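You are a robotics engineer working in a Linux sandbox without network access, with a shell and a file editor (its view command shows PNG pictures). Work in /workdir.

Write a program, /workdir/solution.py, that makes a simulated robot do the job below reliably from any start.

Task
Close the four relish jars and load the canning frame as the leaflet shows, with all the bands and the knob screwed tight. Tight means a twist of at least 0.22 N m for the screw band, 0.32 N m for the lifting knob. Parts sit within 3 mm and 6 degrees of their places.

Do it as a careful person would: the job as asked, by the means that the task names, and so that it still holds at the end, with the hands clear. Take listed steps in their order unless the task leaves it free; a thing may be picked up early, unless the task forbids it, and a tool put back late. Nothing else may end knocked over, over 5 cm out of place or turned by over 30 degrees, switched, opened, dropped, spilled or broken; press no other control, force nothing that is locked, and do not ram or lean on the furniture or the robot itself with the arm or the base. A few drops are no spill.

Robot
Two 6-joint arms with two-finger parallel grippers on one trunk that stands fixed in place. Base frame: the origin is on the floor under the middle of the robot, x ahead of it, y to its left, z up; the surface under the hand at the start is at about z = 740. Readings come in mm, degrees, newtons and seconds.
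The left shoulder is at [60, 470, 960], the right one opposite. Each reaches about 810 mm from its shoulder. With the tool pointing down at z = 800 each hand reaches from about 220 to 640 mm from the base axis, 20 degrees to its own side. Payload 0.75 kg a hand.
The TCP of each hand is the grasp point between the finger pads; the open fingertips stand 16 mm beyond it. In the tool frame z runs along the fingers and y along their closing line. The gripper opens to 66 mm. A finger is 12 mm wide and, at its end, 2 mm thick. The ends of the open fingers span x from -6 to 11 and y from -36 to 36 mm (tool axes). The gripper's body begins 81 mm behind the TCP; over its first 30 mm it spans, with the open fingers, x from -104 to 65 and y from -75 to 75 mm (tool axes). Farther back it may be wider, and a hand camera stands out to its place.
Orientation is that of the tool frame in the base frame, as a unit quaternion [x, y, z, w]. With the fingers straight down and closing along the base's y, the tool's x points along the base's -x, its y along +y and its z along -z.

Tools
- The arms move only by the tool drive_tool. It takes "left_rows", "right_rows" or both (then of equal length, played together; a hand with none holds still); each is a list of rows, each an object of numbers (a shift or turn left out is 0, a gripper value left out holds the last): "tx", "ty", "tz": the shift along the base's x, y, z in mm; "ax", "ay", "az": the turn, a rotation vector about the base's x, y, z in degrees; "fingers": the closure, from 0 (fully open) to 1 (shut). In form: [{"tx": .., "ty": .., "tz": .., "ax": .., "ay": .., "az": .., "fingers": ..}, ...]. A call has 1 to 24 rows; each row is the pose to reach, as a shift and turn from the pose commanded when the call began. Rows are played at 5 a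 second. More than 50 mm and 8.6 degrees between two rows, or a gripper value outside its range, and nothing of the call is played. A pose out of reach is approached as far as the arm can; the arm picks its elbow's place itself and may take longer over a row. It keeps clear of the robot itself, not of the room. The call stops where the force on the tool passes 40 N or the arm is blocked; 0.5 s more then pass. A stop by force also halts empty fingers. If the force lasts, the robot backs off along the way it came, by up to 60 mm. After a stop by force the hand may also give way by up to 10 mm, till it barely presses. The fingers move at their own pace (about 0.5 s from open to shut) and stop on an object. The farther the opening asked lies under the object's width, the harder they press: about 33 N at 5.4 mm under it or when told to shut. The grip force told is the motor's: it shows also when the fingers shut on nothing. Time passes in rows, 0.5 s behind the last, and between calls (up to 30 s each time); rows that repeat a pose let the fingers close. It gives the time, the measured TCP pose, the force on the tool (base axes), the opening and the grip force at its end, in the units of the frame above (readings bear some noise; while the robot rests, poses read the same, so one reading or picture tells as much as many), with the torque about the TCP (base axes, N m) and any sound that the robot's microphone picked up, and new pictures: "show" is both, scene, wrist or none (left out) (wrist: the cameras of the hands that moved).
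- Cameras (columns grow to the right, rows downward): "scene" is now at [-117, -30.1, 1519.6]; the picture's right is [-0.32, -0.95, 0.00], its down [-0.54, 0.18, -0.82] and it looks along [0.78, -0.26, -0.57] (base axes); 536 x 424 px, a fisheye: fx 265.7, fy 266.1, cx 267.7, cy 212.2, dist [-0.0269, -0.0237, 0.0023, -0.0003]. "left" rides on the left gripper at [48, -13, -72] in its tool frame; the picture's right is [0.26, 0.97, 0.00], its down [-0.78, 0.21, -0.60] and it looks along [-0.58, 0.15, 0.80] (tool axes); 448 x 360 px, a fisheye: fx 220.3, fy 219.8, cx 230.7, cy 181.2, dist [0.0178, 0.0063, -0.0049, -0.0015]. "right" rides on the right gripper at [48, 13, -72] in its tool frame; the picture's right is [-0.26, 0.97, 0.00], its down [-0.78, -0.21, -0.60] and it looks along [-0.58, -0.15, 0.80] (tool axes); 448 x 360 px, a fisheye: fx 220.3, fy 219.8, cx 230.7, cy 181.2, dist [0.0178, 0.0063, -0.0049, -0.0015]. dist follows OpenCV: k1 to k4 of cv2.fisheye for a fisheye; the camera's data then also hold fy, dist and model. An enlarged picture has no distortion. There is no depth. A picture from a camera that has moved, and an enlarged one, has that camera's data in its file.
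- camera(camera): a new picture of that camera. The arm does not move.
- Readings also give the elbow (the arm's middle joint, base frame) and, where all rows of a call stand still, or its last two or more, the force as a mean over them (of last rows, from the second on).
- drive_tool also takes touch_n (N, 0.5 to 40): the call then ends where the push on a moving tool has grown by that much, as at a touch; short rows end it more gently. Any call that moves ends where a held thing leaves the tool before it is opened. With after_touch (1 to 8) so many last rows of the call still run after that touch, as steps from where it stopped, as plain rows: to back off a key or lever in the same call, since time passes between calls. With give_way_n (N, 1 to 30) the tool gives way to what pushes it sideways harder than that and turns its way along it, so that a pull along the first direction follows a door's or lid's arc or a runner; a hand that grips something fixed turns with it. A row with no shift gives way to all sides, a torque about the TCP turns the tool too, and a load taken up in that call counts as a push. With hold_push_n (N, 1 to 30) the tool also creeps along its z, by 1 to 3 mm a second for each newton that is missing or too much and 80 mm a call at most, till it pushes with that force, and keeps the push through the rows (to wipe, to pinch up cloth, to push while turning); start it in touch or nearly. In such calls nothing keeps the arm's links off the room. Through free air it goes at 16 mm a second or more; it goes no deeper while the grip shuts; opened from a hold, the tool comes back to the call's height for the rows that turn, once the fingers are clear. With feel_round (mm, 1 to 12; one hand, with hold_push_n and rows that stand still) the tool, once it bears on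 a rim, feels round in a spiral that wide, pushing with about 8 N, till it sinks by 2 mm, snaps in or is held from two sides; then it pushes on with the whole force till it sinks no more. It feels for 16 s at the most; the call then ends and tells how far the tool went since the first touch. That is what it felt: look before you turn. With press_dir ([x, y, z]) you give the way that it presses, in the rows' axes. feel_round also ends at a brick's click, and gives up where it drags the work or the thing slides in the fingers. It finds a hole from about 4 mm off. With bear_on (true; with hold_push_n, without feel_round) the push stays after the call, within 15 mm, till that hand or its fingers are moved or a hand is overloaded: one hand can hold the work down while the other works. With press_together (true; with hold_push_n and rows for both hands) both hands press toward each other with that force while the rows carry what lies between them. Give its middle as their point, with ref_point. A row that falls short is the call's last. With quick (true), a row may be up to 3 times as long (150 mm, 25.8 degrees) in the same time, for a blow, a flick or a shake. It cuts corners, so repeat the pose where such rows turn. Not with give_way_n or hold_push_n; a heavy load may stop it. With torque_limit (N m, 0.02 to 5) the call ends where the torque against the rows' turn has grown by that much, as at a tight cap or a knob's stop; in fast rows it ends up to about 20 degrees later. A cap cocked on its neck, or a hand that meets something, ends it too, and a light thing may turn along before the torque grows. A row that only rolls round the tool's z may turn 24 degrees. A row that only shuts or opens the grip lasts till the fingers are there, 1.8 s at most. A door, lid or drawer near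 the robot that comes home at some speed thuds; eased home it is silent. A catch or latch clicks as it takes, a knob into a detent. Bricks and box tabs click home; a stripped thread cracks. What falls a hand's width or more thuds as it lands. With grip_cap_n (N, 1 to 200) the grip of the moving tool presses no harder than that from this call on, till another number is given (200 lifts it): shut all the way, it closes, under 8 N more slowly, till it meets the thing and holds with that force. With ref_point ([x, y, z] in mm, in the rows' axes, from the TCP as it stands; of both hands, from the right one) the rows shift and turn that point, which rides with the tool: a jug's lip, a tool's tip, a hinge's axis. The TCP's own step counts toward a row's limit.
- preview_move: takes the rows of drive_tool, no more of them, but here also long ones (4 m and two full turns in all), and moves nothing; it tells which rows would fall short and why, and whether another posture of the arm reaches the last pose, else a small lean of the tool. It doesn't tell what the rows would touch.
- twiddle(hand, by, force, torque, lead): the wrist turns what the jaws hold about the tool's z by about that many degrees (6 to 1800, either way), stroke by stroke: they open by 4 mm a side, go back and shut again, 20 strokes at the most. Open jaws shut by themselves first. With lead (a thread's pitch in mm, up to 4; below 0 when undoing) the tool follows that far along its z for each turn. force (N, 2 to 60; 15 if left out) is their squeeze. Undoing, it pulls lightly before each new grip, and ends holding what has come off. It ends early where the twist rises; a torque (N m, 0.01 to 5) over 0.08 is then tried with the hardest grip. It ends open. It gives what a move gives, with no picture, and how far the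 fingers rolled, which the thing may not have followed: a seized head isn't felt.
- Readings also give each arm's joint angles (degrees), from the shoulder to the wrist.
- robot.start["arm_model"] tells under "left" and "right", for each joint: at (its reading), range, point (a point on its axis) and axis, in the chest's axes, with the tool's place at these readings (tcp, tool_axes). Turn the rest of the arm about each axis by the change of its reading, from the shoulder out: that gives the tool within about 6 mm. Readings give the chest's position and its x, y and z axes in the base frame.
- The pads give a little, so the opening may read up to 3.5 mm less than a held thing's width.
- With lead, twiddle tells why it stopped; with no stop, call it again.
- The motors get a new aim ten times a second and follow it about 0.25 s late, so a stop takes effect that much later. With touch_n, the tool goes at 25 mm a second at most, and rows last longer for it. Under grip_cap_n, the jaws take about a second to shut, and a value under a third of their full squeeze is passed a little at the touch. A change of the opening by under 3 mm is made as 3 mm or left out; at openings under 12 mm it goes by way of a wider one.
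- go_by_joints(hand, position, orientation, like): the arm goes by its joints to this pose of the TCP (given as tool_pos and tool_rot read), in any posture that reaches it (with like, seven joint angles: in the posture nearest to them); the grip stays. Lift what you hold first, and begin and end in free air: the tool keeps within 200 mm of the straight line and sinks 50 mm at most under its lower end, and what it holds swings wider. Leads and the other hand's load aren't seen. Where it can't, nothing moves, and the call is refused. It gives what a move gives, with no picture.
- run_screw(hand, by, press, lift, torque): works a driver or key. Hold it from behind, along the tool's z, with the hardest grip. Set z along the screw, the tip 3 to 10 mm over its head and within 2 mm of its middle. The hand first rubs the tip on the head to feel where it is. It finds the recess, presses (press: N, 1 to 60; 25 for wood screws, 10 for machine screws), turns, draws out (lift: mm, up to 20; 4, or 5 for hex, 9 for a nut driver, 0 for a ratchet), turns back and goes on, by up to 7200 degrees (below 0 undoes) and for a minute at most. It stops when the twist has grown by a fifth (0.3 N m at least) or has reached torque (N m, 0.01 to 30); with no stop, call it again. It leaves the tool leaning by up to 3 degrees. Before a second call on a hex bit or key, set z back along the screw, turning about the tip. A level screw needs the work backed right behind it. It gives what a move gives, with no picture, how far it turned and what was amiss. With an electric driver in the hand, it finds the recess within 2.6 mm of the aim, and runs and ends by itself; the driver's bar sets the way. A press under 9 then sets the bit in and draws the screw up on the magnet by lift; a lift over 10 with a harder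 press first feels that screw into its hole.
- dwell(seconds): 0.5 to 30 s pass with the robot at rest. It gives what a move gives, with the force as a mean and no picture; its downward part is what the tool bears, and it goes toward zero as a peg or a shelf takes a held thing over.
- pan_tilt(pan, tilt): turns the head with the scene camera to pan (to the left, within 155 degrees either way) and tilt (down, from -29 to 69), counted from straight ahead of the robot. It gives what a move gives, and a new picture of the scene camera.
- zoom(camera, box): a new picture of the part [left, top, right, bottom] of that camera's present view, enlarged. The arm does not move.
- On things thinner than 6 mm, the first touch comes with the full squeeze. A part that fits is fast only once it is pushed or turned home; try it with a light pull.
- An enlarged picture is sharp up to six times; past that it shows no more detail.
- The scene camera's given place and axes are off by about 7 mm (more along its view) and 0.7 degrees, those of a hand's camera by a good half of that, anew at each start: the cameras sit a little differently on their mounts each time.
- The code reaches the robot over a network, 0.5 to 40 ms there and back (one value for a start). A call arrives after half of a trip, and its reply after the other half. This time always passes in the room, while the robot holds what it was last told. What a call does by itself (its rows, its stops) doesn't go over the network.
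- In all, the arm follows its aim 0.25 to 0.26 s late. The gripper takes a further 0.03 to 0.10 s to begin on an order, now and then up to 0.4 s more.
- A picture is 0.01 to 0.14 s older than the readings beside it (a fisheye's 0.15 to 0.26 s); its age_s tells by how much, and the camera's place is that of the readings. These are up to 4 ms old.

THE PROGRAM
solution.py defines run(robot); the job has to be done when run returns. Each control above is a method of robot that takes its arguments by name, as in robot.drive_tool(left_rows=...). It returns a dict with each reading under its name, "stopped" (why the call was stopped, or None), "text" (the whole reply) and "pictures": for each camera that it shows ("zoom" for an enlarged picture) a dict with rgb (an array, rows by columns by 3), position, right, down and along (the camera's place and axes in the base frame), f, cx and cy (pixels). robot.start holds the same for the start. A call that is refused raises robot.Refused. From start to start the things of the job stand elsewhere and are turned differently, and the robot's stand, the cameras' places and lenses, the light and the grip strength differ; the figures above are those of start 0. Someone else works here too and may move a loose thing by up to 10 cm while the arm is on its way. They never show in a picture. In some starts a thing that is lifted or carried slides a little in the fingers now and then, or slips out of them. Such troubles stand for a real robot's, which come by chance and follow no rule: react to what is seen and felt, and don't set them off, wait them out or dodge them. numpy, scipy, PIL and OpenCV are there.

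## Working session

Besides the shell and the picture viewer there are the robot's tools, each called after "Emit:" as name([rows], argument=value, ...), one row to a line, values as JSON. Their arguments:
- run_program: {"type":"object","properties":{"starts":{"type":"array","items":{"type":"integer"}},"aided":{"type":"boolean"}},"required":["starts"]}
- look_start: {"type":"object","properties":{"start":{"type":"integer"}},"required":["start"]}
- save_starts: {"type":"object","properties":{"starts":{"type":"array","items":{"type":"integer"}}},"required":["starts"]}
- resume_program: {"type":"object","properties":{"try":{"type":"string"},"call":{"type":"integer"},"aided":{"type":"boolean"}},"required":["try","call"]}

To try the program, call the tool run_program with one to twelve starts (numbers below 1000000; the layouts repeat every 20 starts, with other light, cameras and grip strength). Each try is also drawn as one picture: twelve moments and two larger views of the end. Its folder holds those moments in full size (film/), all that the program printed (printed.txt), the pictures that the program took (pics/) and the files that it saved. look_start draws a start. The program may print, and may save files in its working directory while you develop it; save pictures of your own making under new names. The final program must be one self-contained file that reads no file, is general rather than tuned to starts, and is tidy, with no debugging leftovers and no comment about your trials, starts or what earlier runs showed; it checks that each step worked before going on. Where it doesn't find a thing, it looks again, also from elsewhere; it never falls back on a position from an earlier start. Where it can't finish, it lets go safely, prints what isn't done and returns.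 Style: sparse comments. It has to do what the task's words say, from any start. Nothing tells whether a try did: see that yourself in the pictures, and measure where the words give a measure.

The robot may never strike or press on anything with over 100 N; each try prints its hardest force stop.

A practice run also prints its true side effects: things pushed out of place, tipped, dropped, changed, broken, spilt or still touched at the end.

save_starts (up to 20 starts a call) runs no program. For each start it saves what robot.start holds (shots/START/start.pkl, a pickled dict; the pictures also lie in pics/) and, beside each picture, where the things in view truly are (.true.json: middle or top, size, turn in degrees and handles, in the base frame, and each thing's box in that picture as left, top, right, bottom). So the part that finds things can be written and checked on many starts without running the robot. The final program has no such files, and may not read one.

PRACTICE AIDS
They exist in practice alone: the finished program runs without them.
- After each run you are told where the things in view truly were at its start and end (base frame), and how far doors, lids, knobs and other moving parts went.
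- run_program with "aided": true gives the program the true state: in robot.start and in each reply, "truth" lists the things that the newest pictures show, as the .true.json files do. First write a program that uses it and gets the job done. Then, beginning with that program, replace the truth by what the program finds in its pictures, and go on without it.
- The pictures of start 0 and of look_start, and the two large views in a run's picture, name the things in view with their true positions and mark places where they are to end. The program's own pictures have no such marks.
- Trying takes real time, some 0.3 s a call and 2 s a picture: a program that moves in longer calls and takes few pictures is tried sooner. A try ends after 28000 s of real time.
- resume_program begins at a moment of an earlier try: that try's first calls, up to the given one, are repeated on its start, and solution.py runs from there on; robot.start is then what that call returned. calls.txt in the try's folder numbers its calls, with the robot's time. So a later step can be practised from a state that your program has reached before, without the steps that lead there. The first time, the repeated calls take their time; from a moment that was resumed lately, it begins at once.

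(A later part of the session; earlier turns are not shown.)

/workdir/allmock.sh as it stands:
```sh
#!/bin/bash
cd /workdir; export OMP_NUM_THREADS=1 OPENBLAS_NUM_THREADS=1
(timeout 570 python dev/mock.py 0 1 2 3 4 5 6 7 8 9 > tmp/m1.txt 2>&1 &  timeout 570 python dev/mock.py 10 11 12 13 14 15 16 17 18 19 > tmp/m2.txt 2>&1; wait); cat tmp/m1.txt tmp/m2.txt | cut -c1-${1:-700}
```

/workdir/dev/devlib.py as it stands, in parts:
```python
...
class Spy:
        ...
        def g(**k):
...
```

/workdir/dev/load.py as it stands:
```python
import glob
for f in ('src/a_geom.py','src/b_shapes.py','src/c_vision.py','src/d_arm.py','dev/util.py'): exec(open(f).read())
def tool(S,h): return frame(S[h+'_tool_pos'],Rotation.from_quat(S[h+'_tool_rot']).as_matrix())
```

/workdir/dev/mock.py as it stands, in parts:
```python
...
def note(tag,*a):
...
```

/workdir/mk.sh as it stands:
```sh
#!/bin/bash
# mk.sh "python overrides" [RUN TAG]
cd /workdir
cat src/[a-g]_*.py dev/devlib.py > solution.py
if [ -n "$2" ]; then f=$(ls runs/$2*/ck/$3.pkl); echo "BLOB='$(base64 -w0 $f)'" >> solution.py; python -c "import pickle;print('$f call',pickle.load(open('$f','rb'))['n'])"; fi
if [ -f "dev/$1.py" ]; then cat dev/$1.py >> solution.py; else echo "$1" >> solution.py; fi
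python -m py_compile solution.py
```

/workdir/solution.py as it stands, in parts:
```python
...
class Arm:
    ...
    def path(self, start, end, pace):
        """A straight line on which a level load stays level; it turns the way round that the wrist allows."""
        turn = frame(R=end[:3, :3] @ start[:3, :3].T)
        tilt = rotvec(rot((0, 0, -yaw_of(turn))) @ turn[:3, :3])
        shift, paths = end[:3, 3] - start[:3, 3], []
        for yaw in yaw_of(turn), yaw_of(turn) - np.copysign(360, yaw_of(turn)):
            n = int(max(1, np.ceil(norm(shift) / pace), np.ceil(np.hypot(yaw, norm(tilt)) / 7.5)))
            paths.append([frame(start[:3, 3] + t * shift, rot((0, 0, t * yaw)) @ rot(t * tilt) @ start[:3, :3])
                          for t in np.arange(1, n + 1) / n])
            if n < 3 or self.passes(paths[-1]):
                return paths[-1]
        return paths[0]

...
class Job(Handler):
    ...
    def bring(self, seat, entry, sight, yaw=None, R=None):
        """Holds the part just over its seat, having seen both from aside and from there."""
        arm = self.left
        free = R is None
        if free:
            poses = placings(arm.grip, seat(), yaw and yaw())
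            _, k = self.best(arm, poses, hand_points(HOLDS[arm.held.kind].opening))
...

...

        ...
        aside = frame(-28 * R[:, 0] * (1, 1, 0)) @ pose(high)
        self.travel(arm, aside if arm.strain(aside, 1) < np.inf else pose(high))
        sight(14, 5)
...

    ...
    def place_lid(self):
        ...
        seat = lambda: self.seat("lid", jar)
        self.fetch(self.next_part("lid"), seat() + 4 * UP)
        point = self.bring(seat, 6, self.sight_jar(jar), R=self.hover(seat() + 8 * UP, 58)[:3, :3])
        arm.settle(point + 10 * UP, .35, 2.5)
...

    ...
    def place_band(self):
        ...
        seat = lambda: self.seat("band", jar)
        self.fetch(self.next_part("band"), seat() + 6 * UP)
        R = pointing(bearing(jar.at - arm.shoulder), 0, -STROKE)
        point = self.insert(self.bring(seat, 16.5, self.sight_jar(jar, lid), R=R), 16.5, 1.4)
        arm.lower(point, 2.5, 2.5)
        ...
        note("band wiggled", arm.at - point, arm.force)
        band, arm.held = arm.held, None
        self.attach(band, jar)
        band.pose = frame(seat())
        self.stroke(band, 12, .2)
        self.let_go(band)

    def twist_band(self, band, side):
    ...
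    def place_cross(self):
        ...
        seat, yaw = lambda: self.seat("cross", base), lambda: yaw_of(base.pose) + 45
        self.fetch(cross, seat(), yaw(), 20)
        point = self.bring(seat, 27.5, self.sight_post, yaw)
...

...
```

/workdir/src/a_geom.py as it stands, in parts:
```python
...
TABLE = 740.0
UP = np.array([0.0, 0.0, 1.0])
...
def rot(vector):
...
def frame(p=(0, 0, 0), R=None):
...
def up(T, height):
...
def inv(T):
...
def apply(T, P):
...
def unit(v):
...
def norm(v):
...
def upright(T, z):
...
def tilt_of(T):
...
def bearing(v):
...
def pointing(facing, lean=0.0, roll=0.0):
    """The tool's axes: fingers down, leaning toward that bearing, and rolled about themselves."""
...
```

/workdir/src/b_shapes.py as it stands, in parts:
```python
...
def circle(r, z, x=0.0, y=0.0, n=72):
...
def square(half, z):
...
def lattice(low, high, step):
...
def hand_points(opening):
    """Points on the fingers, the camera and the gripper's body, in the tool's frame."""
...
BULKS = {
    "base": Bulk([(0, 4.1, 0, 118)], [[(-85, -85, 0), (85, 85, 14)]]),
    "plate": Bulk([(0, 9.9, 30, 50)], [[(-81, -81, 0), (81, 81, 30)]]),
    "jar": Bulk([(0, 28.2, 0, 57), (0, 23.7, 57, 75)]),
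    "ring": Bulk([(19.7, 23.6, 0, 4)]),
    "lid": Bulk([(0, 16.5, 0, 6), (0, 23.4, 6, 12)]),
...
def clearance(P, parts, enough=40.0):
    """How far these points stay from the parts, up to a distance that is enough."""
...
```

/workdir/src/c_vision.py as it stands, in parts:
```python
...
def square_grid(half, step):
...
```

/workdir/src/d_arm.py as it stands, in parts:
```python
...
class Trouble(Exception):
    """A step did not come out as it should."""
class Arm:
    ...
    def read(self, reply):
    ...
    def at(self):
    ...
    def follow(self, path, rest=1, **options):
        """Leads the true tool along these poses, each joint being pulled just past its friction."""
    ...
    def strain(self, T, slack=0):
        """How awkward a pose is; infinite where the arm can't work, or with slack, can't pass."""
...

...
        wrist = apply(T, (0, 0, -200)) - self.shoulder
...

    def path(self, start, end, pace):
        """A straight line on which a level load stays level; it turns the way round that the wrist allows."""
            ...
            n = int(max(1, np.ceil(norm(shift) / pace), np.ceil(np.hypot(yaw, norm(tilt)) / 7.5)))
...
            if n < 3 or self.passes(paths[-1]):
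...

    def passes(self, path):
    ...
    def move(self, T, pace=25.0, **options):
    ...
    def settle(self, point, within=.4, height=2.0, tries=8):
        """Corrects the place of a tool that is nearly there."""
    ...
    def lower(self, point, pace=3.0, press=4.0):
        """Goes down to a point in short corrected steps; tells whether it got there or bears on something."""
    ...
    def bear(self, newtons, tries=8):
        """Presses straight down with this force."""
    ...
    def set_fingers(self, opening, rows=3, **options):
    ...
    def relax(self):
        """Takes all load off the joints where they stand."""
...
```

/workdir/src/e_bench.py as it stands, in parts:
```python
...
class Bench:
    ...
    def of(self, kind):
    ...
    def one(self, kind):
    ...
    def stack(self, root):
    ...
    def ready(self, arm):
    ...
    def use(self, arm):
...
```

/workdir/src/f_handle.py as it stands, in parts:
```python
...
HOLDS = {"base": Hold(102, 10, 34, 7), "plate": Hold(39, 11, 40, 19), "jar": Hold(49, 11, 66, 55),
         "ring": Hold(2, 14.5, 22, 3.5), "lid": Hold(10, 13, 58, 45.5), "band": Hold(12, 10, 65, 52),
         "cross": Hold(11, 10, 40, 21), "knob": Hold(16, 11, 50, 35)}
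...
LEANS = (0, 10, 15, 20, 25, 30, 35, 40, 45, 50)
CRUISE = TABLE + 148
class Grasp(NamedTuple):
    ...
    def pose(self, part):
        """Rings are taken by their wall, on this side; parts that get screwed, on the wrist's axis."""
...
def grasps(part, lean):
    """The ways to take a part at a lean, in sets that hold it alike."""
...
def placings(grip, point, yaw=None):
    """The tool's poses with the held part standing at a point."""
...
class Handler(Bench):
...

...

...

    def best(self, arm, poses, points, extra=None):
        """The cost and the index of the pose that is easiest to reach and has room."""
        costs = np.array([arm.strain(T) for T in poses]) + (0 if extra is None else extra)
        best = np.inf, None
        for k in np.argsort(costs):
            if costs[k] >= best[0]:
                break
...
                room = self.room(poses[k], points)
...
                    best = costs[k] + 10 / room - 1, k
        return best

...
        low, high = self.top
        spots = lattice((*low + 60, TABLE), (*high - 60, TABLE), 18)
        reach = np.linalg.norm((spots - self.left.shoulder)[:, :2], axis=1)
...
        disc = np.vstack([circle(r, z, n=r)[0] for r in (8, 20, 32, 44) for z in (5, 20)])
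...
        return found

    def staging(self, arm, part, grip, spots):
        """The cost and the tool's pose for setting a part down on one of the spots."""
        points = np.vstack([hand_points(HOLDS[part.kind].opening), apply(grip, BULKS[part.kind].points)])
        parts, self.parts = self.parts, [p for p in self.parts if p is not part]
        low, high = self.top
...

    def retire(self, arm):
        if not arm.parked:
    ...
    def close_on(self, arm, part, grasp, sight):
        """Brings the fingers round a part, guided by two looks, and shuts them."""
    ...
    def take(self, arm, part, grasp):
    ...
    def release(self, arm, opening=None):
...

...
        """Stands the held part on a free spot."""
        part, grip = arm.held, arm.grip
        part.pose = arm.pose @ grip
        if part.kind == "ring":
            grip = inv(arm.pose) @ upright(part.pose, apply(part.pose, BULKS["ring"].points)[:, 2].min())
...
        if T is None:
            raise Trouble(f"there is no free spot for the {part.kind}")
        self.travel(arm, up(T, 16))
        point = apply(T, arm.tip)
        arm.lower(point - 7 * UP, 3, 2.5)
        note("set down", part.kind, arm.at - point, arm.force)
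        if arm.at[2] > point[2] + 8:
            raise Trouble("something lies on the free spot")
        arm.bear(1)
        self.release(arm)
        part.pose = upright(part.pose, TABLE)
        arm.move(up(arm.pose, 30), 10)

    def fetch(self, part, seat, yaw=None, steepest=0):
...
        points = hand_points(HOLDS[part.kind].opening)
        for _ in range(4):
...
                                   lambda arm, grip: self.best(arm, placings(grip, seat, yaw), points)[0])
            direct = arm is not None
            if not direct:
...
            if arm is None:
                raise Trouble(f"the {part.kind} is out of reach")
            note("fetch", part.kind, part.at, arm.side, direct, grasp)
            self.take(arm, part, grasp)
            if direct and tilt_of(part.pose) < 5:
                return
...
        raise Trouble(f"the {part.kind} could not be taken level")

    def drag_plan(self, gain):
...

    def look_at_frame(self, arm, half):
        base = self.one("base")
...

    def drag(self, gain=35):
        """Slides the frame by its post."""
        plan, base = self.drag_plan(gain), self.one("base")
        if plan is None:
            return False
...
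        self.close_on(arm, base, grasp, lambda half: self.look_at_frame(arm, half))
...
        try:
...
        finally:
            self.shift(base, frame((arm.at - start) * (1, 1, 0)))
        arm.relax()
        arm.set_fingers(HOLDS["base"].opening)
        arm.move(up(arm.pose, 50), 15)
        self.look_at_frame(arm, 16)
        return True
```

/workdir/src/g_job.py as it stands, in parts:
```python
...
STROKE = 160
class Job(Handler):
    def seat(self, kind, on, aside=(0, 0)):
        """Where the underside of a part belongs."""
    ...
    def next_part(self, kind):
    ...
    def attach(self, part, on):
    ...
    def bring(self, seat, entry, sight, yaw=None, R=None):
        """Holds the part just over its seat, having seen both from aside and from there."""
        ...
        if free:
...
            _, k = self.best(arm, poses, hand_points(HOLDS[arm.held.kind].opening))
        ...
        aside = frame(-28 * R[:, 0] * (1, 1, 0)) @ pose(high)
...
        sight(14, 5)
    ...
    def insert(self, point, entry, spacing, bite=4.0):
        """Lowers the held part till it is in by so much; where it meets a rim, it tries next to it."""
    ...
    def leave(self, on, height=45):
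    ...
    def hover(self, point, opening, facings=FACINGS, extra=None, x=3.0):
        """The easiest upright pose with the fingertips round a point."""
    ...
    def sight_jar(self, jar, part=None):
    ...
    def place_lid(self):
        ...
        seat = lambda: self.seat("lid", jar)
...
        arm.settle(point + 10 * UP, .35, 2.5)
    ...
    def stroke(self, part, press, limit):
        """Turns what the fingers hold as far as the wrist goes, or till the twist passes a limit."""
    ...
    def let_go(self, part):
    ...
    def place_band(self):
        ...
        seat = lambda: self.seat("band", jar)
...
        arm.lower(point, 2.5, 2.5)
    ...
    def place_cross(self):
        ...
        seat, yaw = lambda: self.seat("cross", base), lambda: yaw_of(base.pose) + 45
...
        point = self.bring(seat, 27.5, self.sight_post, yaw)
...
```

```bash
cd /workdir && python - <<'EOF'
import re
def sub(f,a,b,n=1):
    s=open(f).read(); assert a in s,(f,a); open(f,'w').write(s.replace(a,b) if n==0 else s.replace(a,b,n))
f='src/d_arm.py'
sub(f,'''    def path(self, start, end, pace):''','''    def drawn_in(self, T):
        """The pose, moved toward the shoulder as far as is needed to reach it."""
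        wrist = apply(T, (0, 0, -200)) - self.shoulder
        excess = norm(wrist[:2]) - np.sqrt(max(590 ** 2 - wrist[2] ** 2, 1))
        return frame(-max(0, excess) * unit(wrist * (1, 1, 0))) @ T

    def path(self, start, end, pace):''')
sub(f,'''            paths.append([frame(start[:3, 3] + t * shift, rot((0, 0, t * yaw)) @ rot(t * tilt) @ start[:3, :3])
                          for t in np.arange(1, n + 1) / n])''','''            turned = lambda t: rot((0, 0, t * yaw)) @ rot(t * tilt) @ start[:3, :3]
            paths.append([self.drawn_in(frame(start[:3, 3] + t * shift, turned(t))) for t in np.arange(1, n + 1) / n])''')
f='src/f_handle.py'
s=open(f).read()
i,j=s.index('    def best(self, arm'),s.index('    def retire(self')
s=s[:i]+'''    def aloft(self, arm, T, points):
        """The pose over this one at which the points pass over everything on the table."""
        return arm.drawn_in(up(T, max(0, CRUISE - apply(T, points)[:, 2].min())))

    def passable(self, arm, path, points, margin=3):
        return arm.passes(path) and all(clearance(apply(T, points), self.of("rails"), 20) > margin for T in path)

    def best(self, arm, poses, points, extra=None):
        """The cost and the index of the pose that is easiest to reach and has room."""
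        costs = np.array([arm.strain(T) for T in poses]) + (0 if extra is None else extra)
        best = np.inf, None
        for k in np.argsort(costs):
            if costs[k] >= best[0]:
                break
            if self.passable(arm, [arm.drawn_in(up(poses[k], 60)), self.aloft(arm, poses[k], points)], points, 8):
                room = self.room(poses[k], points)
                if room > 1.5 and costs[k] + 10 / room - 1 < best[0]:
                    best = costs[k] + 10 / room - 1, k
        return best

    def free_spots(self, part, steepest):
        """Places from which the left hand gets on better with a part, each with its cost, the cheapest first."""
        low, high = self.top
        spots = lattice((*low + 60, TABLE), (*high - 60, TABLE), 18)
        reach = np.linalg.norm((spots - self.left.shoulder)[:, :2], axis=1)
        lean = np.maximum(reach - 558, 0) / 4
        costs = np.linalg.norm(spots - part.at, axis=1) / 150 + (lean / 15) ** 2 + 4 * (lean > steepest)
        costs[(reach < 330) | (reach > np.clip(norm((part.at - self.left.shoulder)[:2]) - 30, 558, 650))] = np.inf
        disc = np.vstack([circle(r, z, n=r)[0] for r in (8, 20, 32, 44) for z in (5, 20)])
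        others, found = [p for p in self.parts if p is not part], []
        for k in np.argsort(costs)[:np.isfinite(costs).sum()]:
            if all(norm(spots[k] - other) > 24 for _, other in found) and clearance(disc + spots[k], others, 3) > 2:
                found.append((costs[k], spots[k]))
        return found

    def staging(self, arm, part, grip, spots):
        """The cost and the tool's pose for setting a part down on one of the spots."""
        points = np.vstack([hand_points(HOLDS[part.kind].opening), apply(grip, BULKS[part.kind].points)])
        parts, self.parts = self.parts, [p for p in self.parts if p is not part]
        low, high = self.top
        on_top = lambda P: np.all((P[:, :2] > low + 10) & (P[:, :2] < high - 10))
        best = np.inf, None
        for price, spot in spots:
            if price < best[0] and norm((spot - arm.shoulder)[:2]) < 590 + 200 * norm(grip[2, :2]):
                poses = [T for T in placings(grip, spot) if on_top(apply(T @ grip, BULKS[part.kind].points))]
                cost, k = self.best(arm, poses, points)
                if cost + price < best[0]:
                    best = cost + price, poses[k]
        self.parts = parts
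        return best

    def plan(self, part, arms, steepest, then):
        """The cheapest arm and grasp, where then(arm, grip) prices what is to follow."""
        points, best = hand_points(HOLDS[part.kind].opening), (np.inf, None, None)
        for lean in (lean for lean in LEANS if lean <= steepest):
            price = (lean / 15) ** 2
            for arm in arms:
                for alike in grasps(part, lean) if price < best[0] else ():
                    cost, k = self.best(arm, [g.pose(part) for g in alike], points)
                    if cost + price < best[0]:
                        cost += price + then(arm, inv(alike[k].pose(part)) @ upright(part.pose, part.at[2]))
                        if cost < best[0]:
                            best = cost, arm, alike[k]
        return best[1:]

    def travel(self, arm, T, opening=None):
        """Goes up, across and down to a pose."""
        self.use(arm)
        points = arm.points(max(arm.gap, opening or 0))
        start, end = self.aloft(arm, arm.pose, points), self.aloft(arm, T, points)
        middle = (start[:3, 3] + end[:3, 3]) / 2
        routes = [[], [up(start, 70), up(end, 70)]]
        routes += [[frame(middle + (-back, 0, rise), X[:3, :3])] for back in (0, 70) for rise in (0, 70)
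                   for X in (start, end)]
        for stops in routes + [[self.ready(arm)]] * (arm.held is None or arm.held.kind != "jar"):
            stops = [start, *stops, end]
            across = [X for a, b in zip(stops, stops[1:]) for X in arm.path(a, b, 25 if arm.held else 40)]
            if self.passable(arm, across, points):
                break
        else:
            raise Trouble(f"the {arm.side} arm has no way there")
        way = across + arm.path(end, T, 22)
        if start[2, 3] > arm.pose[2, 3] + 2:
            way = arm.path(arm.pose, up(arm.pose, start[2, 3] - arm.pose[2, 3]), 18) + way
        arm.follow(way, fingers=None if opening is None else 1 - opening / 66)

'''+s[j:]
i,j=s.index('    def set_down(self'),s.index('    def look_at_frame(self')
s=s[:i]+'''    def set_down(self, arm, steepest=0):
        """Stands the held part on a free spot."""
        part, grip = arm.held, arm.grip
        part.pose = arm.pose @ grip
        if part.kind == "ring":
            grip = inv(arm.pose) @ upright(part.pose, apply(part.pose, BULKS["ring"].points)[:, 2].min())
        _, T = self.staging(arm, part, grip, self.free_spots(part, steepest))
        if T is None:
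            raise Trouble(f"there is no free spot for the {part.kind}")
        self.travel(arm, up(T, 16))
        point = apply(T, arm.tip)
        arm.lower(point - 7 * UP, 3, 2.5)
        note("set down", part.kind, arm.at - point, arm.force)
        if arm.at[2] > point[2] + 8:
            raise Trouble("something lies on the free spot")
        arm.bear(1)
        self.release(arm)
        part.pose = upright(part.pose, TABLE)
        arm.move(up(arm.pose, 30), 10)

    def fetch(self, part, seat, yaw=None, steepest=0):
        """Gets a part into the left hand so that it can be placed; if need be by way of free spots."""
        points = hand_points(HOLDS[part.kind].opening)
        for _ in range(4):
            arm, grasp = self.plan(part, [self.left], steepest,
                                   lambda arm, grip: self.best(arm, placings(grip, seat, yaw), points)[0])
            direct = arm is not None
            if not direct:
                spots = self.free_spots(part, steepest)
                arm, grasp = self.plan(part, self.arms, 50, lambda arm, grip: self.staging(arm, part, grip, spots)[0])
            if arm is None:
                raise Trouble(f"the {part.kind} is out of reach")
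            note("fetch", part.kind, part.at, arm.side, direct, grasp)
            self.take(arm, part, grasp)
            if direct and tilt_of(part.pose) < 5:
                return
            self.set_down(arm, steepest)
        raise Trouble(f"the {part.kind} could not be taken level")

    def drag_plan(self, gain):
        """Arm, grasp and the shifts by which the frame gets nearer to where the left hand works best."""
        base = self.one("base")
        others = [p for p in self.parts if p not in self.stack(base)]
        outline = apply(base.pose, np.vstack([P for z in (4, 12) for P, _ in square(86, z)]))
        sweep = circle(192, TABLE + 175)[0]
        low, high = self.top

        def cost(spot):
            reach = norm((spot - self.left.shoulder)[:2])
            cramped = max(0, -clearance(sweep + spot * (1, 1, 0), self.of("rails"), 1))
            return max(0, reach - 475) + 3 * max(0, 430 - reach) + cramped + .15 * max(0, 330 - spot[1])

        def leg(a, b):
            return [a + (b - a) * t for t in np.linspace(1, 0, int(norm(b - a) / 12) + 2)]

        shifts = square_grid(270, 10)
        corners = outline[:, :2].min(0), outline[:, :2].max(0)
        shifts = shifts[np.all((corners[0] + shifts[:, :2] > low + 15) & (corners[1] + shifts[:, :2] < high - 15), 1)]
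        costs = np.array([cost(base.at + s) + .05 * norm(s) for s in shifts])
        margin = min(9, clearance(outline, others, 10) - 1)
        points = hand_points(HOLDS["base"].opening)
        for k in np.argsort(costs):
            if costs[k] > cost(base.at) - gain:
                break
            if clearance(outline + shifts[k], others, 13) < 12:
                continue
            for via in np.array([(0, 0, 0), (30, 0, 0), (60, 0, 0), (60, 60, 0)]):
                way = leg(via, shifts[k]) + leg(0 * via, via)
                if all(clearance(outline + s, others, 13) > margin for s in way):
                    break
            else:
                continue
            for lean in LEANS + (55,):
                for arm in self.arms:
                    alike = [g for each in grasps(base, lean) for g in each]
                    poses = [g.pose(base) for g in alike]
                    extra = [max(arm.strain(frame(s) @ T) for s in (shifts[k], (via + shifts[k]) / 2, via)) for T in poses]
                    _, n = self.best(arm, poses, points, extra)
                    if n is not None and all(clearance(apply(frame(s) @ poses[n], points), others, 6) > 5 for s in way):
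                        return arm, alike[n], [via, shifts[k]][not via.any():]
        return None

'''+s[j:]
i=s.index('    def drag(self')
s=s[:i]+'''    def drag(self, gain=35):
        """Slides the frame by its post."""
        plan, base = self.drag_plan(gain), self.one("base")
        if plan is None:
            return False
        arm, grasp, shifts = plan
        note("drag", base.at, shifts[-1], arm.side, grasp, shifts)
        origin = base.at
        self.close_on(arm, base, grasp, lambda half: self.look_at_frame(arm, half))
        start, held = arm.at, frame((origin - base.at) * (1, 1, 0)) @ arm.pose
        try:
            for shift in shifts:
                arm.move(frame(shift) @ held, 5)
                note("dragged", arm.at - apply(frame(shift) @ held, arm.tip), arm.force)
                arm.settle(apply(frame(shift) @ held, arm.tip), 4, 6, 4)
                note("dragged", arm.at - apply(frame(shift) @ held, arm.tip), arm.force)
        finally:
            self.shift(base, frame((arm.at - start) * (1, 1, 0)))
        arm.relax()
        arm.set_fingers(HOLDS["base"].opening)
        arm.move(up(arm.pose, 50), 15)
        self.look_at_frame(arm, 16)
        return True
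'''
open(f,'w').write(s)
f='src/g_job.py'
sub(f,'self.travel(arm, aside if arm.strain(aside, 1) < np.inf else pose(high))','self.travel(arm, aside if self.passable(arm, [aside], arm.points(), 8) else pose(high))')
sub(f,'''self.fetch(self.next_part("lid"), seat() + 4 * UP)
        point = self.bring(seat, 6, self.sight_jar(jar), R=self.hover(seat() + 8 * UP, 58)[:3, :3])''','''self.fetch(self.next_part("lid"), seat() + 4 * UP, None, 25)
        point = self.bring(seat, 6, self.sight_jar(jar))''')
sub(f,'''self.fetch(self.next_part("band"), seat() + 6 * UP)
        R = pointing(bearing(jar.at - arm.shoulder), 0, -STROKE)
        point = self.insert(self.bring(seat, 16.5, self.sight_jar(jar, lid), R=R), 16.5, 1.4)''','''self.fetch(self.next_part("band"), seat() + 6 * UP, None, 25)
        point = self.insert(self.bring(seat, 16.5, self.sight_jar(jar, lid)), 16.5, 1.4)''')
sub(f,'''        band, arm.held = arm.held, None
        self.attach(band, jar)
        band.pose = frame(seat())
        self.stroke(band, 12, .2)
        self.let_go(band)
''','''        arm.bear(1)
        self.leave(jar, 24)
''')
sub(f,'self.fetch(cross, seat(), yaw(), 20)','self.fetch(cross, seat(), yaw(), 30)')
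sub(f,'poses = placings(arm.grip, seat(), yaw and yaw())','poses = placings(arm.grip, seat() + 5 * UP, yaw and yaw())')
EOF
./allmock.sh
```

```text
0 [425.  40.] 56s DRAGl35>665 p25 DRAGl25>535 j0 j0 DRAGl0>449 jL10 j0 jL30 j0 r0 r0 r0 r0 rL15 r0 rL25 r0 lR15 l20 lR15 l20 lR15 l20 lR15 l20 bR15 b20 bR15 b20 bR15 b20 bR25 b15 cR30 c25 kR15 kL20 k0 [486. 327.]
1 [425. -11.] 55s DRAGr25>717 p45 DRAGl45>607 j0 j10 j20 j25 DRAGl20>495 DRAGl0>466 r0 r0 r0 r0 rL20 r0 rR15 rL20 r0 lR15 l20 lR15 l20 lR15 l20 lR20 l20 bR20 b20 bR15 b20 bR20 b20 bR15 b20 cR30 c20 kR15 kL20 k0 [509. 345.]
2 [425.  56.] 42s p35 DRAGl35>570 j0 j0 DRAGl0>531 j0 DRAGl0>474 jL30 j0 r0 r0 r0 rL25 r0 lR15 l20 lR15 l20 lR15 l20 lR15 l20 bR15 b25 bR15 b20 bR15 b20 bR15 b20 cR30 c25 kR15 kL20 k0 [516. 340.]
3 [425. 111.] 5s DRAGl40>681 p30 DRAGl30>542 j0 DRAGl0>517 j0 j0 DRAGl0>471 !!the jar is out of reach [524. 388.]
4 [425. 134.] 36s DRAGl30>636 p20 DRAGl20>517 j0 j0 DRAGl0>474 jL15 j0 jL40 j0 r0 r0 r0 rL15 r0 r0 lR0 l20 lR0 l20 lR30 l15 lR0 l20 bR0 b20 bR10 b20 bR0 b20 bR25 b15 cR30 c25 kR35 kL10 k0 [525. 380.]
5 [425. 182.] 32s DRAGl15>594 p10 DRAGl10>513 j0 j0 j0 DRAGl0>470 j0 r0 rL15 r0 rL15 r0 r0 r0 l15 lR10 l10 lR10 l10 lR10 l10 b25 bR0 b10 bR0 b10 bR20 b10 cR35 c15 kR20 kL10 k0 [527. 414.]
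6 [375.  83.] 48s DRAGl30>619 p15 DRAGl20>506 j0 j0 DRAGl0>457 j0 j0 r0 r0 r0 rL15 r0 rL15 r0 lR10 l15 lR10 l15 lR10 l15 lR10 l15 bR10 b15 bR10 b15 bR10 b15 bR10 b15 cR10 c25 kR25 k0 [495. 330.]
7 [425. 157.] 35s DRAGl25>625 p15 DRAGl25>544 j0 DRAGl0>493 j0 jL15 j0 jL35 j0 DRAGl0>473 r0 ?hit:rails-1:move/take r0 r0 r0 r0 r0 r0 l20 lR0 l15 lR0 l15 lR0 l15 bR10 b15 bR20 b15 bR35 b10 bR0 b15 cR30 c20 kR0 kL15 k0 [532. 438.]
8 [425.  -2.] 52s DRAGr30>714 p45 DRAGl40>569 j0 j0 j10 DRAGl10>472 jL35 j0 r0 r0 rL10 r0 rL20 r0 rL35 r0 lR20 l15 lR20 l15 lR20 l15 lR20 l15 bR20 b15 bR25 b15 bR20 b15 bR25 b15 cR25 c15 kR20 kL15 k0 [511. 332.]
9 [425.  56.] 40s DRAGr35>700 p40 DRAGl40>567 j0 DRAGl0>543 j0 j10 DRAGl0>474 jL20 j0 r0 r0 r0 r0 r0 rL20 r0 lR15 l20 lR15 l20 lR15 l20 lR25 l15 bR15 b25 bR15 b20 bR15 b20 bR20 b20 cR30 c25 kR15 kL20 k0 [514. 334.]
10 [425. 152.] 36s DRAGl25>612 p10 DRAGl10>558 j0 DRAGl0>522 j0 DRAGl0>486 j0 jL10 j0 r0 rL15 r0 r0 r0 r0 l15 lR35 l10 lR0 l15 lR10 l15 bR10 b15 bR0 b15 bR30 b15 bR0 b15 cR35 c20 kR0 kL15 k0 [542. 406.]
11 [325.  40.] 51s DRAGr15>596 p10 DRAGl15>468 j0 j0 j0 j0 DRAGl0>441 r0 r0 r0 r0 r0 r0 r0 lR0 l10 lR0 l10 lR0 l10 lR0 l10 bR0 b10 bR0 b10 bR0 b10 bR0 b10 cR10 c10 kR10 k0 [477. 327.]
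12 [325.  41.] 51s DRAGr15>620 p15 DRAGl15>510 j0 j0 j0 j0 DRAGl0>455 r0 r0 r0 r0 rR10 r0 lR0 l10 lR0 l10 lR0 l10 lR0 l10 bR0 b10 bR0 b10 bR0 b10 bR0 b10 cR10 c10 kR15 k0 [492. 328.]
13 [375.  84.] 36s DRAGr30>619 p15 DRAGl20>509 j0 j0 j0 DRAGl0>475 jL20 j0 r0 r0 r0 r0 r0 l25 l15 lR10 l15 lR10 l15 bR20 b10 bR10 b15 bR10 b15 bR10 b15 cR10 c25 kR25 k0 [513. 328.]
14 [325. -22.] 52s DRAGr0>659 p25 DRAGl30>481 j0 j0 j0 j0 DRAGl0>431 r0 r0 r0 r0 rR10 r0 lR0 l10 lR0 l10 lR0 l10 lR0 l10 bR0 b10 bR0 b10 bR0 b10 bR0 b10 cR10 c15 kR10 k0 [468. 330.]
15 [425. 105.] 41s DRAGl25>645 p20 DRAGl35>582 j0 j0 j15 j20 DRAGl10>549 DRAGl0>469 r0 r0 r0 r0 rL15 r0 l25 lR20 l15 lR20 l15 lR20 l15 bR25 b15 bR25 b15 bR20 b15 bR20 b15 cR25 c15 kR20 kL15 k0 [528. 439.]
16 [375.  54.] 48s DRAGl25>642 p20 DRAGl20>527 j0 j0 j0 DRAGl0>468 jL20 j0 r0 r0 r0 r0 r0 rL20 r0 lR10 l10 lR10 l10 lR10 l10 lR10 l10 bR10 b10 bR10 b10 bR10 b10 bR10 b10 cR20 c20 kR25 k0 [506. 329.]
17 [425.  44.] 45s DRAGr40>709 p40 DRAGl40>575 j0 j0 DRAGl0>474 j0 jL35 j0 r0 r0 r0 r0 r0 r0 rL25 r0 lR15 l20 lR15 l20 lR15 l20 lR15 l20 bR15 b20 bR20 b20 bR25 b15 bR20 b20 cR20 c20 kR15 kL20 k0 [521. 358.]
18 [425.  35.] 45s p45 DRAGl40>539 j0 j0 DRAGl0>469 jL20 j0 jL45 j0 r0 r0 r0 r0 rL25 r0 lR20 l15 lR20 l15 lR20 l15 lR20 l15 bR20 b15 bR20 b15 bR20 b15 bR25 b15 cR25 c15 kR20 kL15 k0 [507. 328.]
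19 [375. 112.] 42s p15 DRAGl20>504 j0 j0 DRAGl0>461 j0 j0 r0 r0 rL15 r0 rL15 r0 r0 l20 lR0 l15 lR0 l15 lR0 l15 bR0 b15 bR0 b15 bR15 b10 bR0 b15 cR15 c20 kR0 kL15 k0 [500. 333.]
```

```bash
cd /workdir && ./mk.sh "G['stop']='jar4'; G['max']=2"
```

```text
(no output)
```

Emit:
run_program(starts=[2,7], aided=true)

```text
start 2: the program ran to its end; ended at 219 s after 174 calls; force stops 0; side effects: rack plate is still touched; picture: runs/041_start2/film.png
truly, at the start (base frame, mm): canning frame base middle [556.0, -20.0, 799.0], turned -95.0 degrees; jar spacer plate middle [578.0, 177.0, 765.0], turned -83.0 degrees; corn relish jar middle [726.0, 340.0, 778.0], turned 140.0 degrees; sealing ring middle [430.0, 224.0, 742.0], turned -100.0 degrees; jar lid middle [406.0, -493.0, 746.0], turned -99.0 degrees; corn relish jar middle [494.0, 443.0, 778.0], turned 149.0 degrees; sealing ring middle [425.0, 87.0, 750.0], turned -90.0 degrees; jar lid middle [526.0, -505.0, 746.0], turned 17.0 degrees; corn relish jar middle [603.0, 322.0, 778.0], turned -8.0 degrees; sealing ring middle [425.0, 9.0, 750.0], turned -90.0 degrees; jar lid middle [439.0, -377.0, 746.0], turned 67.0 degrees; corn relish jar middle [417.0, 334.0, 778.0], turned -170.0 degrees; sealing ring middle [423.0, -65.0, 750.0], turned -84.0 degrees; jar lid middle [490.0, -254.0, 746.0], turned 4.0 degrees; hold-down cross middle [630.0, -230.0, 749.0], turned -90.0 degrees; screw band middle [403.0, -171.0, 749.0], turned -19.0 degrees
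truly, at the end (base frame, mm): canning frame base middle [553.0, -17.0, 799.0], turned -95.0 degrees; jar spacer plate middle [551.0, 100.0, 912.0], turned -173.0 degrees; corn relish jar middle [726.0, 340.0, 778.0], turned 140.0 degrees; sealing ring middle [430.0, 224.0, 742.0], turned -100.0 degrees; jar lid middle [406.0, -493.0, 746.0], turned -99.0 degrees; corn relish jar middle [494.0, 443.0, 778.0], turned 149.0 degrees; sealing ring middle [425.0, 87.0, 750.0], turned -90.0 degrees; jar lid middle [526.0, -505.0, 746.0], turned 17.0 degrees; corn relish jar middle [603.0, 322.0, 778.0], turned -8.0 degrees; sealing ring middle [425.0, 9.0, 750.0], turned -90.0 degrees; jar lid middle [439.0, -377.0, 746.0], turned 67.0 degrees; corn relish jar middle [417.0, 334.0, 778.0], turned -170.0 degrees; sealing ring middle [423.0, -65.0, 750.0], turned -84.0 degrees; jar lid middle [490.0, -254.0, 746.0], turned 4.0 degrees; hold-down cross middle [630.0, -230.0, 749.0], turned -90.0 degrees; screw band middle [403.0, -171.0, 749.0], turned -19.0 degrees
172 trouble the plate does not go in
174 trouble a pose is out of reach
last begun real 265

start 7: the program ran to its end; ended at 180 s after 112 calls; force stops 0; side effects: rack plate is still touched; picture: runs/041_start7/film.png
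truly, at the start (base frame, mm): canning frame base middle [582.0, 68.0, 799.0], turned -109.0 degrees; jar spacer plate middle [612.0, 299.0, 765.0], turned -87.0 degrees; corn relish jar middle [737.0, 431.0, 778.0], turned -175.0 degrees; sealing ring middle [439.0, 318.0, 742.0], turned -87.0 degrees; jar lid middle [395.0, -87.0, 746.0], turned 64.0 degrees; corn relish jar middle [437.0, 517.0, 778.0], turned 26.0 degrees; sealing ring middle [447.0, 227.0, 748.0], turned -88.0 degrees; jar lid middle [492.0, -294.0, 746.0], turned 84.0 degrees; corn relish jar middle [442.0, 405.0, 778.0], turned 39.0 degrees; sealing ring middle [408.0, 110.0, 749.0], turned -87.0 degrees; jar lid middle [420.0, -264.0, 746.0], turned -74.0 degrees; corn relish jar middle [679.0, 532.0, 778.0], turned -92.0 degrees; sealing ring middle [403.0, 6.0, 746.0], turned -95.0 degrees; jar lid middle [443.0, -389.0, 746.0], turned -91.0 degrees; hold-down cross middle [628.0, -132.0, 749.0], turned -85.0 degrees; screw band middle [723.0, -309.0, 749.0], turned 158.0 degrees
truly, at the end (base frame, mm): canning frame base middle [563.0, 93.0, 799.0], turned -108.0 degrees; jar spacer plate middle [555.0, 98.0, 897.0], turned -109.0 degrees; corn relish jar middle [737.0, 431.0, 778.0], turned -175.0 degrees; sealing ring middle [439.0, 318.0, 742.0], turned -87.0 degrees; jar lid middle [395.0, -87.0, 746.0], turned 64.0 degrees; corn relish jar middle [437.0, 517.0, 778.0], turned 26.0 degrees; sealing ring middle [447.0, 227.0, 748.0], turned -88.0 degrees; jar lid middle [492.0, -294.0, 746.0], turned 84.0 degrees; corn relish jar middle [442.0, 405.0, 778.0], turned 39.0 degrees; sealing ring middle [408.0, 110.0, 749.0], turned -87.0 degrees; jar lid middle [420.0, -264.0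, 746.0], turned -74.0 degrees; sealing ring middle [403.0, 6.0, 746.0], turned -95.0 degrees; jar lid middle [443.0, -389.0, 746.0], turned -91.0 degrees; hold-down cross middle [628.0, -132.0, 749.0], turned -85.0 degrees; screw band middle [723.0, -309.0, 749.0], turned 158.0 degrees; screw band middle [478.0, -161.0, 749.0], turned 101.0 degrees
78 trouble the base is not where it was
112 trouble the base is not where it was
last begun real 204
```

```bash
cd /workdir; ls runs | tail -3
```

```text
040_start2
041_start2
041_start7
```

```bash
cd /workdir && cut -c1-200 runs/041_start2/log.txt | head -90
```

```text
[7] stock [1, 4, 4, 1, 4, 1, 4, 1]
[24] fingers [ 0.8 -0.4 -4.3] [0.54, 0.65, 0.7]
[24] align right 0.98 [13.5 15.7 10.2  2.9  4.1 -4. ]
[24] align right 0.94 [-1.9 -1.2 -3.2 -0.8 -0.6  0.1]
[24] align right 0.99 [ 8.   4.9  3.   0.4  0.3 -0.1]
[24] align right 0.93 [ 2.  -0.7 -0.4  0.4 -0.1  0.2]
[24] align right 0.98 [-1.7 -3.  -2.5  0.6  1.   0. ]
[24] align right 0.9 [ 2.4  1.1  1.1 -0.7  0.2  0.1]
[42] fingers [-8.6 -1.   3.5] [0.92, 0.47, 0.28]
[42] align left 0.96 [ 0.3 27.7  6.5 -1.  -0.   0.7]
[42] align left 0.95 [-2.8 -1.8  2.   0.1  0.7 -0.1]
[42] align left 0.91 [ 5.8  4.2 -4.  -0.5 -0.  -0.2]
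[42] align left 0.95 [-9.1 -2.7 -4.7 -0.3 -1.3  0.3]
[42] align left 0.92 [ 5.3  6.1  0.4 -0.3  0.1 -0. ]
[42] align left 0.89 [-1.1 -4.8  0.9  0.8 -0.2  0.1]
[42] calibrated [0.4 0.7 0.7 0.3 0.2 0.3]
[47] stock [1, 4, 4, 1, 4, 1, 4, 1]
[47] rails [424.8  55.2 740. ] 
[47] base [555.8 -14.4 743.7] err [-1.   5.7  3.7] tilt 1/0 yaw 0.3
[47] jar [417.7 343.9 738.5] err [ 0.6  9.8 -2. ] tilt 0/0
[47] jar [605.5 332.  738.3] err [ 2.3 10.1 -2.2] tilt 0/0
[47] jar [495.  453.7 738.9] err [ 1.  10.7 -1.6] tilt 0/0
[47] jar [730.3 350.1 738. ] err [ 4.3 10.  -2.5] tilt 0/0
[47] band [ 403.1 -166.8  740.1] err [0.1 4.2 0.6] tilt 0/0
[47] band [ 685.6 -346.4  739.5] 
[47] band [ 585.3 -338.2  739.6] 
[47] band [ 684.6 -437.9  739.6] 
[47] knob [ 508.6 -184.6  740.5] 
[47] ring [430.1 231.7 739. ] err [ 0.1  7.7 -1. ] tilt 0/0
[47] ring [424.2 -60.3 747.3] err [ 1.2  4.7 -0.7] tilt 0/0
[47] ring [425.7  93.9 747.4] err [ 0.7  6.9 -0.6] tilt 0/0
[47] ring [425.9  15.1 747.4] err [ 0.9  6.1 -0.6] tilt 0/0
[47] plate [575.1 183.7 743.7] err [-2.9  6.7  3.7] tilt 0/0 yaw -0.1
[47] lid [ 528.1 -503.6  740.2] err [2.1 1.4 0.2] tilt 0/0
[47] lid [ 490.8 -250.5  740.2] err [0.7 3.5 0.2] tilt 0/0
[47] lid [ 440.3 -374.6  740.3] err [1.3 2.4 0.3] tilt 0/0
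[47] lid [ 406.3 -492.5  740.3] err [0.3 0.5 0.3] tilt 0/0
[47] cross [ 634.9 -226.   739.6] err [ 4.9  4.  -0.4] tilt 0/0 yaw 0.1
[47] CHECKPOINT begun clock 100.3 real 124
[47] fetch plate [575.1 183.7 743.7] left True Grasp(facing=np.int64(45), lean=35, roll=180, side=0)
[50] measure plate 0.99 [ 1.5  0.3 -3.3  0.3] err [0.9 9.3 0.4] tilt 0/0 yaw 0.2
[52] measure plate 0.84 [-0.1  0.2  0.3 -0. ] err [0.9 9.5 0.7] tilt 0/0 yaw 0.1
[60] at grasp plate Grasp(facing=np.int64(45), lean=35, roll=180, side=0) [ 0.   1.2 -1.7] [-3.6  3.4  1.4]
[63] grip plate 0.64 [ 0.   0.6  0.8 -1.1] err [0.7 9.4 1.6] tilt 1/1 yaw 0.1 [-18.1  -0.5  40.8]
[66] measure base 0.62 [ 0.4 -1.9 -3.4  0. ] err [2.2 7.7 0.3] tilt 0/0 yaw 0.3 | held 0.60 [-0.8  0.2  0.2] err [1.8 8.  1.7] tilt 0/1 yaw -0.1
[68] measure base 0.57 [ 0.1  0.3  1.4 -0.1] err [2.4 7.9 1.7] tilt 0/0 yaw 0.2 | held 0.60 [ 0.8  0.1 -0.5] err [2.5 7.8 1.4] tilt 1/1 yaw -0.2
[77] peck plate [0. 0.] [-0.4  0.4 79.5] [-4.6  4.4 -2.1]
[82] peck plate [2.8 0. ] [ 3.7 -0.4 88.1] [-2.4  2.1  0. ]
[84] peck plate [1.4 2.4] [ 2.7  2.5 86.3] [-4.9  4.5 -2.5]
[89] peck plate [-1.4  2.4] [-1.7  2.2 80.6] [-3.6  2.7 -2.2]
[94] peck plate [-2.8  0. ] [-1.9 -1.4 86.5] [ 1.3 -1.  -1.1]
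[103] peck plate [-1.4 -2.4] [ 0.4 -3.2 85.1] [-3.4  3.7  2.8]
[110] peck plate [ 1.4 -2.4] [ 2.5 -3.7 85.1] [ 0.1 -0.3  5.8]
[115] peck plate [5.6 0. ] [ 7.4 -0.  84.8] [ 3.  -3.3  6.5]
[121] peck plate [4.5 3.3] [ 5.2  3.1 86.1] [ 1.3 -2.3 -1.2]
[125] peck plate [1.7 5.3] [ 2.   3.9 87.6] [ 1.1 -1.1  0.4]
[134] peck plate [-1.7  5.3] [-0.8  4.9 88. ] [-0.2  0.  -1.2]
[141] peck plate [-4.5  3.3] [-3.9  1.8 90. ] [-2.4  2.3 -0.6]
[145] peck plate [-5.6  0. ] [-5.2 -0.5 90.3] [ 0.5 -1.  -0.3]
[155] peck plate [-4.5 -3.3] [-3.6 -3.9 84.6] [ 1.6 -1.3  6.6]
[160] peck plate [-1.7 -5.3] [-2.3 -4.6 86.9] [ 1.  -1.2 -1.3]
[166] peck plate [ 1.7 -5.3] [ 3.  -6.4 88.6] [-2.8  3.2 -1.4]
[171] peck plate [ 4.5 -3.3] [ 4.6 -4.  87.9] [ 0.7 -0.6 -1.3]
[172] TROUBLE the plate does not go in ['place_plate', 'insert']
[174] TROUBLE a pose is out of reach ['set_down', 'travel', 'follow', 'drive']
[174] CHECKPOINT end clock 219.4 real 265
```

```bash
cd /workdir && cut -c1-200 runs/041_start7/log.txt | grep -v align | tail -42; python dbg.py 041_start7 "True" 4 400
```

```text
[47] jar [446.7 407.1 739.1] err [ 4.6  2.1 -1.4] tilt 0/0
[47] jar [745.2 431.9 738.6] err [ 8.1  0.8 -1.9] tilt 0/0
[47] band [ 479.2 -164.9  739.8] 
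[47] band [ 633.4 -371.   739.5] err [-89.6 -62.    0. ] tilt 0/0
[47] band [ 725.2 -316.1  739.4] err [ 2.2 -7.1 -0.1] tilt 0/0
[47] band [ 586.6 -274.4  739.5] 
[47] knob [494.5 -83.  740.6] 
[47] ring [442.4 318.3 739.9] err [ 3.4  0.3 -0.1] tilt 0/0
[47] ring [405.7   4.2 743. ] err [ 2.5 -2.1 -1. ] tilt 10/11
[47] ring [410.6 109.4 747.8] err [ 1.9 -0.6  0.7] tilt 19/19
[47] ring [449.9 226.6 745.1] err [ 3.5 -0.4 -1. ] tilt 15/15
[47] plate [612.6 296.3 743.2] err [ 0.6 -2.8  3.2] tilt 0/0 yaw 0.0
[47] lid [395.3 -90.  740.3] err [ 0.3 -3.   0.3] tilt 0/0
[47] lid [ 419.7 -268.7  740.3] err [-0.3 -4.7  0.3] tilt 0/0
[47] lid [ 491.4 -299.7  740.2] err [-0.6 -5.7  0.2] tilt 0/0
[47] lid [ 441.4 -395.   740.4] err [-1.6 -6.   0.4] tilt 0/0
[47] cross [ 631.5 -136.6  740. ] err [ 3.5 -4.6  0. ] tilt 0/0 yaw -0.1
[47] CHECKPOINT begun clock 100.6 real 122
[47] drag [585.6  65.8 741.4] [-20.  30.   0.] left Grasp(facing=np.int64(-45), lean=25, roll=0, side=0) [array([-20.,  30.,   0.])]
[50] measure base 0.72 [-0.3  0.   0.9  0. ] err [ 1.1 -1.   2.2] tilt 0/0 yaw -0.2
[52] measure base 0.65 [ 0.1 -0.2 -0.  -0. ] err [ 1.2 -1.1  2.2] tilt 0/0 yaw -0.2
[57] at grasp base Grasp(facing=np.int64(-45), lean=25, roll=0, side=0) [ 0.2 -0.9  0.3] [ 1.9 -1.7  1.6]
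[59] dragged [-0.9 -3.7 -0.2] [ 8.7 -8.3 -1. ]
[59] dragged [-0.9 -3.7 -0.2] [ 8.7 -8.3 -1. ]
[63] measure base 0.70 [0.2 0.1 0.3 0.6] err [ 1.7 -0.5  2.5] tilt 0/0 yaw -0.6
[63] fetch plate [612.6 296.3 743.2] left True Grasp(facing=np.int64(-15), lean=15, roll=0, side=0)
[65] measure plate 0.92 [ 0.7  0.6 -3.2  0.1] err [ 2.4 -1.1  0. ] tilt 0/0 yaw 0.1
[67] measure plate 0.77 [-0.4 -0.1  0.  -0.1] err [ 2.  -1.1  0. ] tilt 0/0 yaw 0.0
[73] at grasp plate Grasp(facing=np.int64(-15), lean=15, roll=0, side=0) [-0.4 -0.1 -0.9] [-0.2  0.2  2. ]
[76] grip plate 0.62 [ 0.8  0.5  1.6 -0.4] err [ 2.6 -0.5  0.6] tilt 1/1 yaw -0.2 [11.3  0.8 46.6]
[78] measure base 0.32 [-0.8  0.1  0.1 -0.5] err [ 8.1 -2.8  2.6] tilt 0/0 yaw -1.1 | held 0.69 [ 0.2  0.1 -1. ] err [ 1.9 -1.1  0.1] tilt 1/0 yaw 0.2
[78] TROUBLE the base is not where it was ['place_plate', 'bring', '<lambda>', 'look']
[84] set down plate [ 1.1 -0.4 -0.4] [-2.4  1.2  5.9]
[95] stock [1, 4, 4, 1, 4, 1, 4, 1]
[95] fetch plate [579.8 290.3 742.9] left True Grasp(facing=np.int64(-15), lean=15, roll=0, side=0)
[98] measure plate 0.95 [ 0.3  0.1 -3.4  0.1] err [ 2.4 -0.5 -0.5] tilt 0/0 yaw -0.3
[100] measure plate 0.78 [-0.1  0.1  1.  -0.1] err [ 2.3 -0.4  0.5] tilt 0/0 yaw -0.4
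[107] at grasp plate Grasp(facing=np.int64(-15), lean=15, roll=0, side=0) [ 1.  -0.7 -0. ] [ 0.5 -1.3  1.9]
[110] grip plate 0.63 [0.7 0.7 0.2 0.4] err [ 1.9 -0.3  0.9] tilt 1/0 yaw -0.0 [13.8  0.9 48.2]
[112] measure base 0.33 [-0.6  0.   0.9 -0.4] err [10.3 -3.8  2.8] tilt 0/0 yaw -1.2 | held 0.69 [ 0.1  0.  -0.6] err [ 0.9 -0.1  0.8] tilt 1/0 yaw 0.2
[112] TROUBLE the base is not where it was ['place_plate', 'bring', '<lambda>', 'look']
[112] CHECKPOINT end clock 179.8 real 204
```

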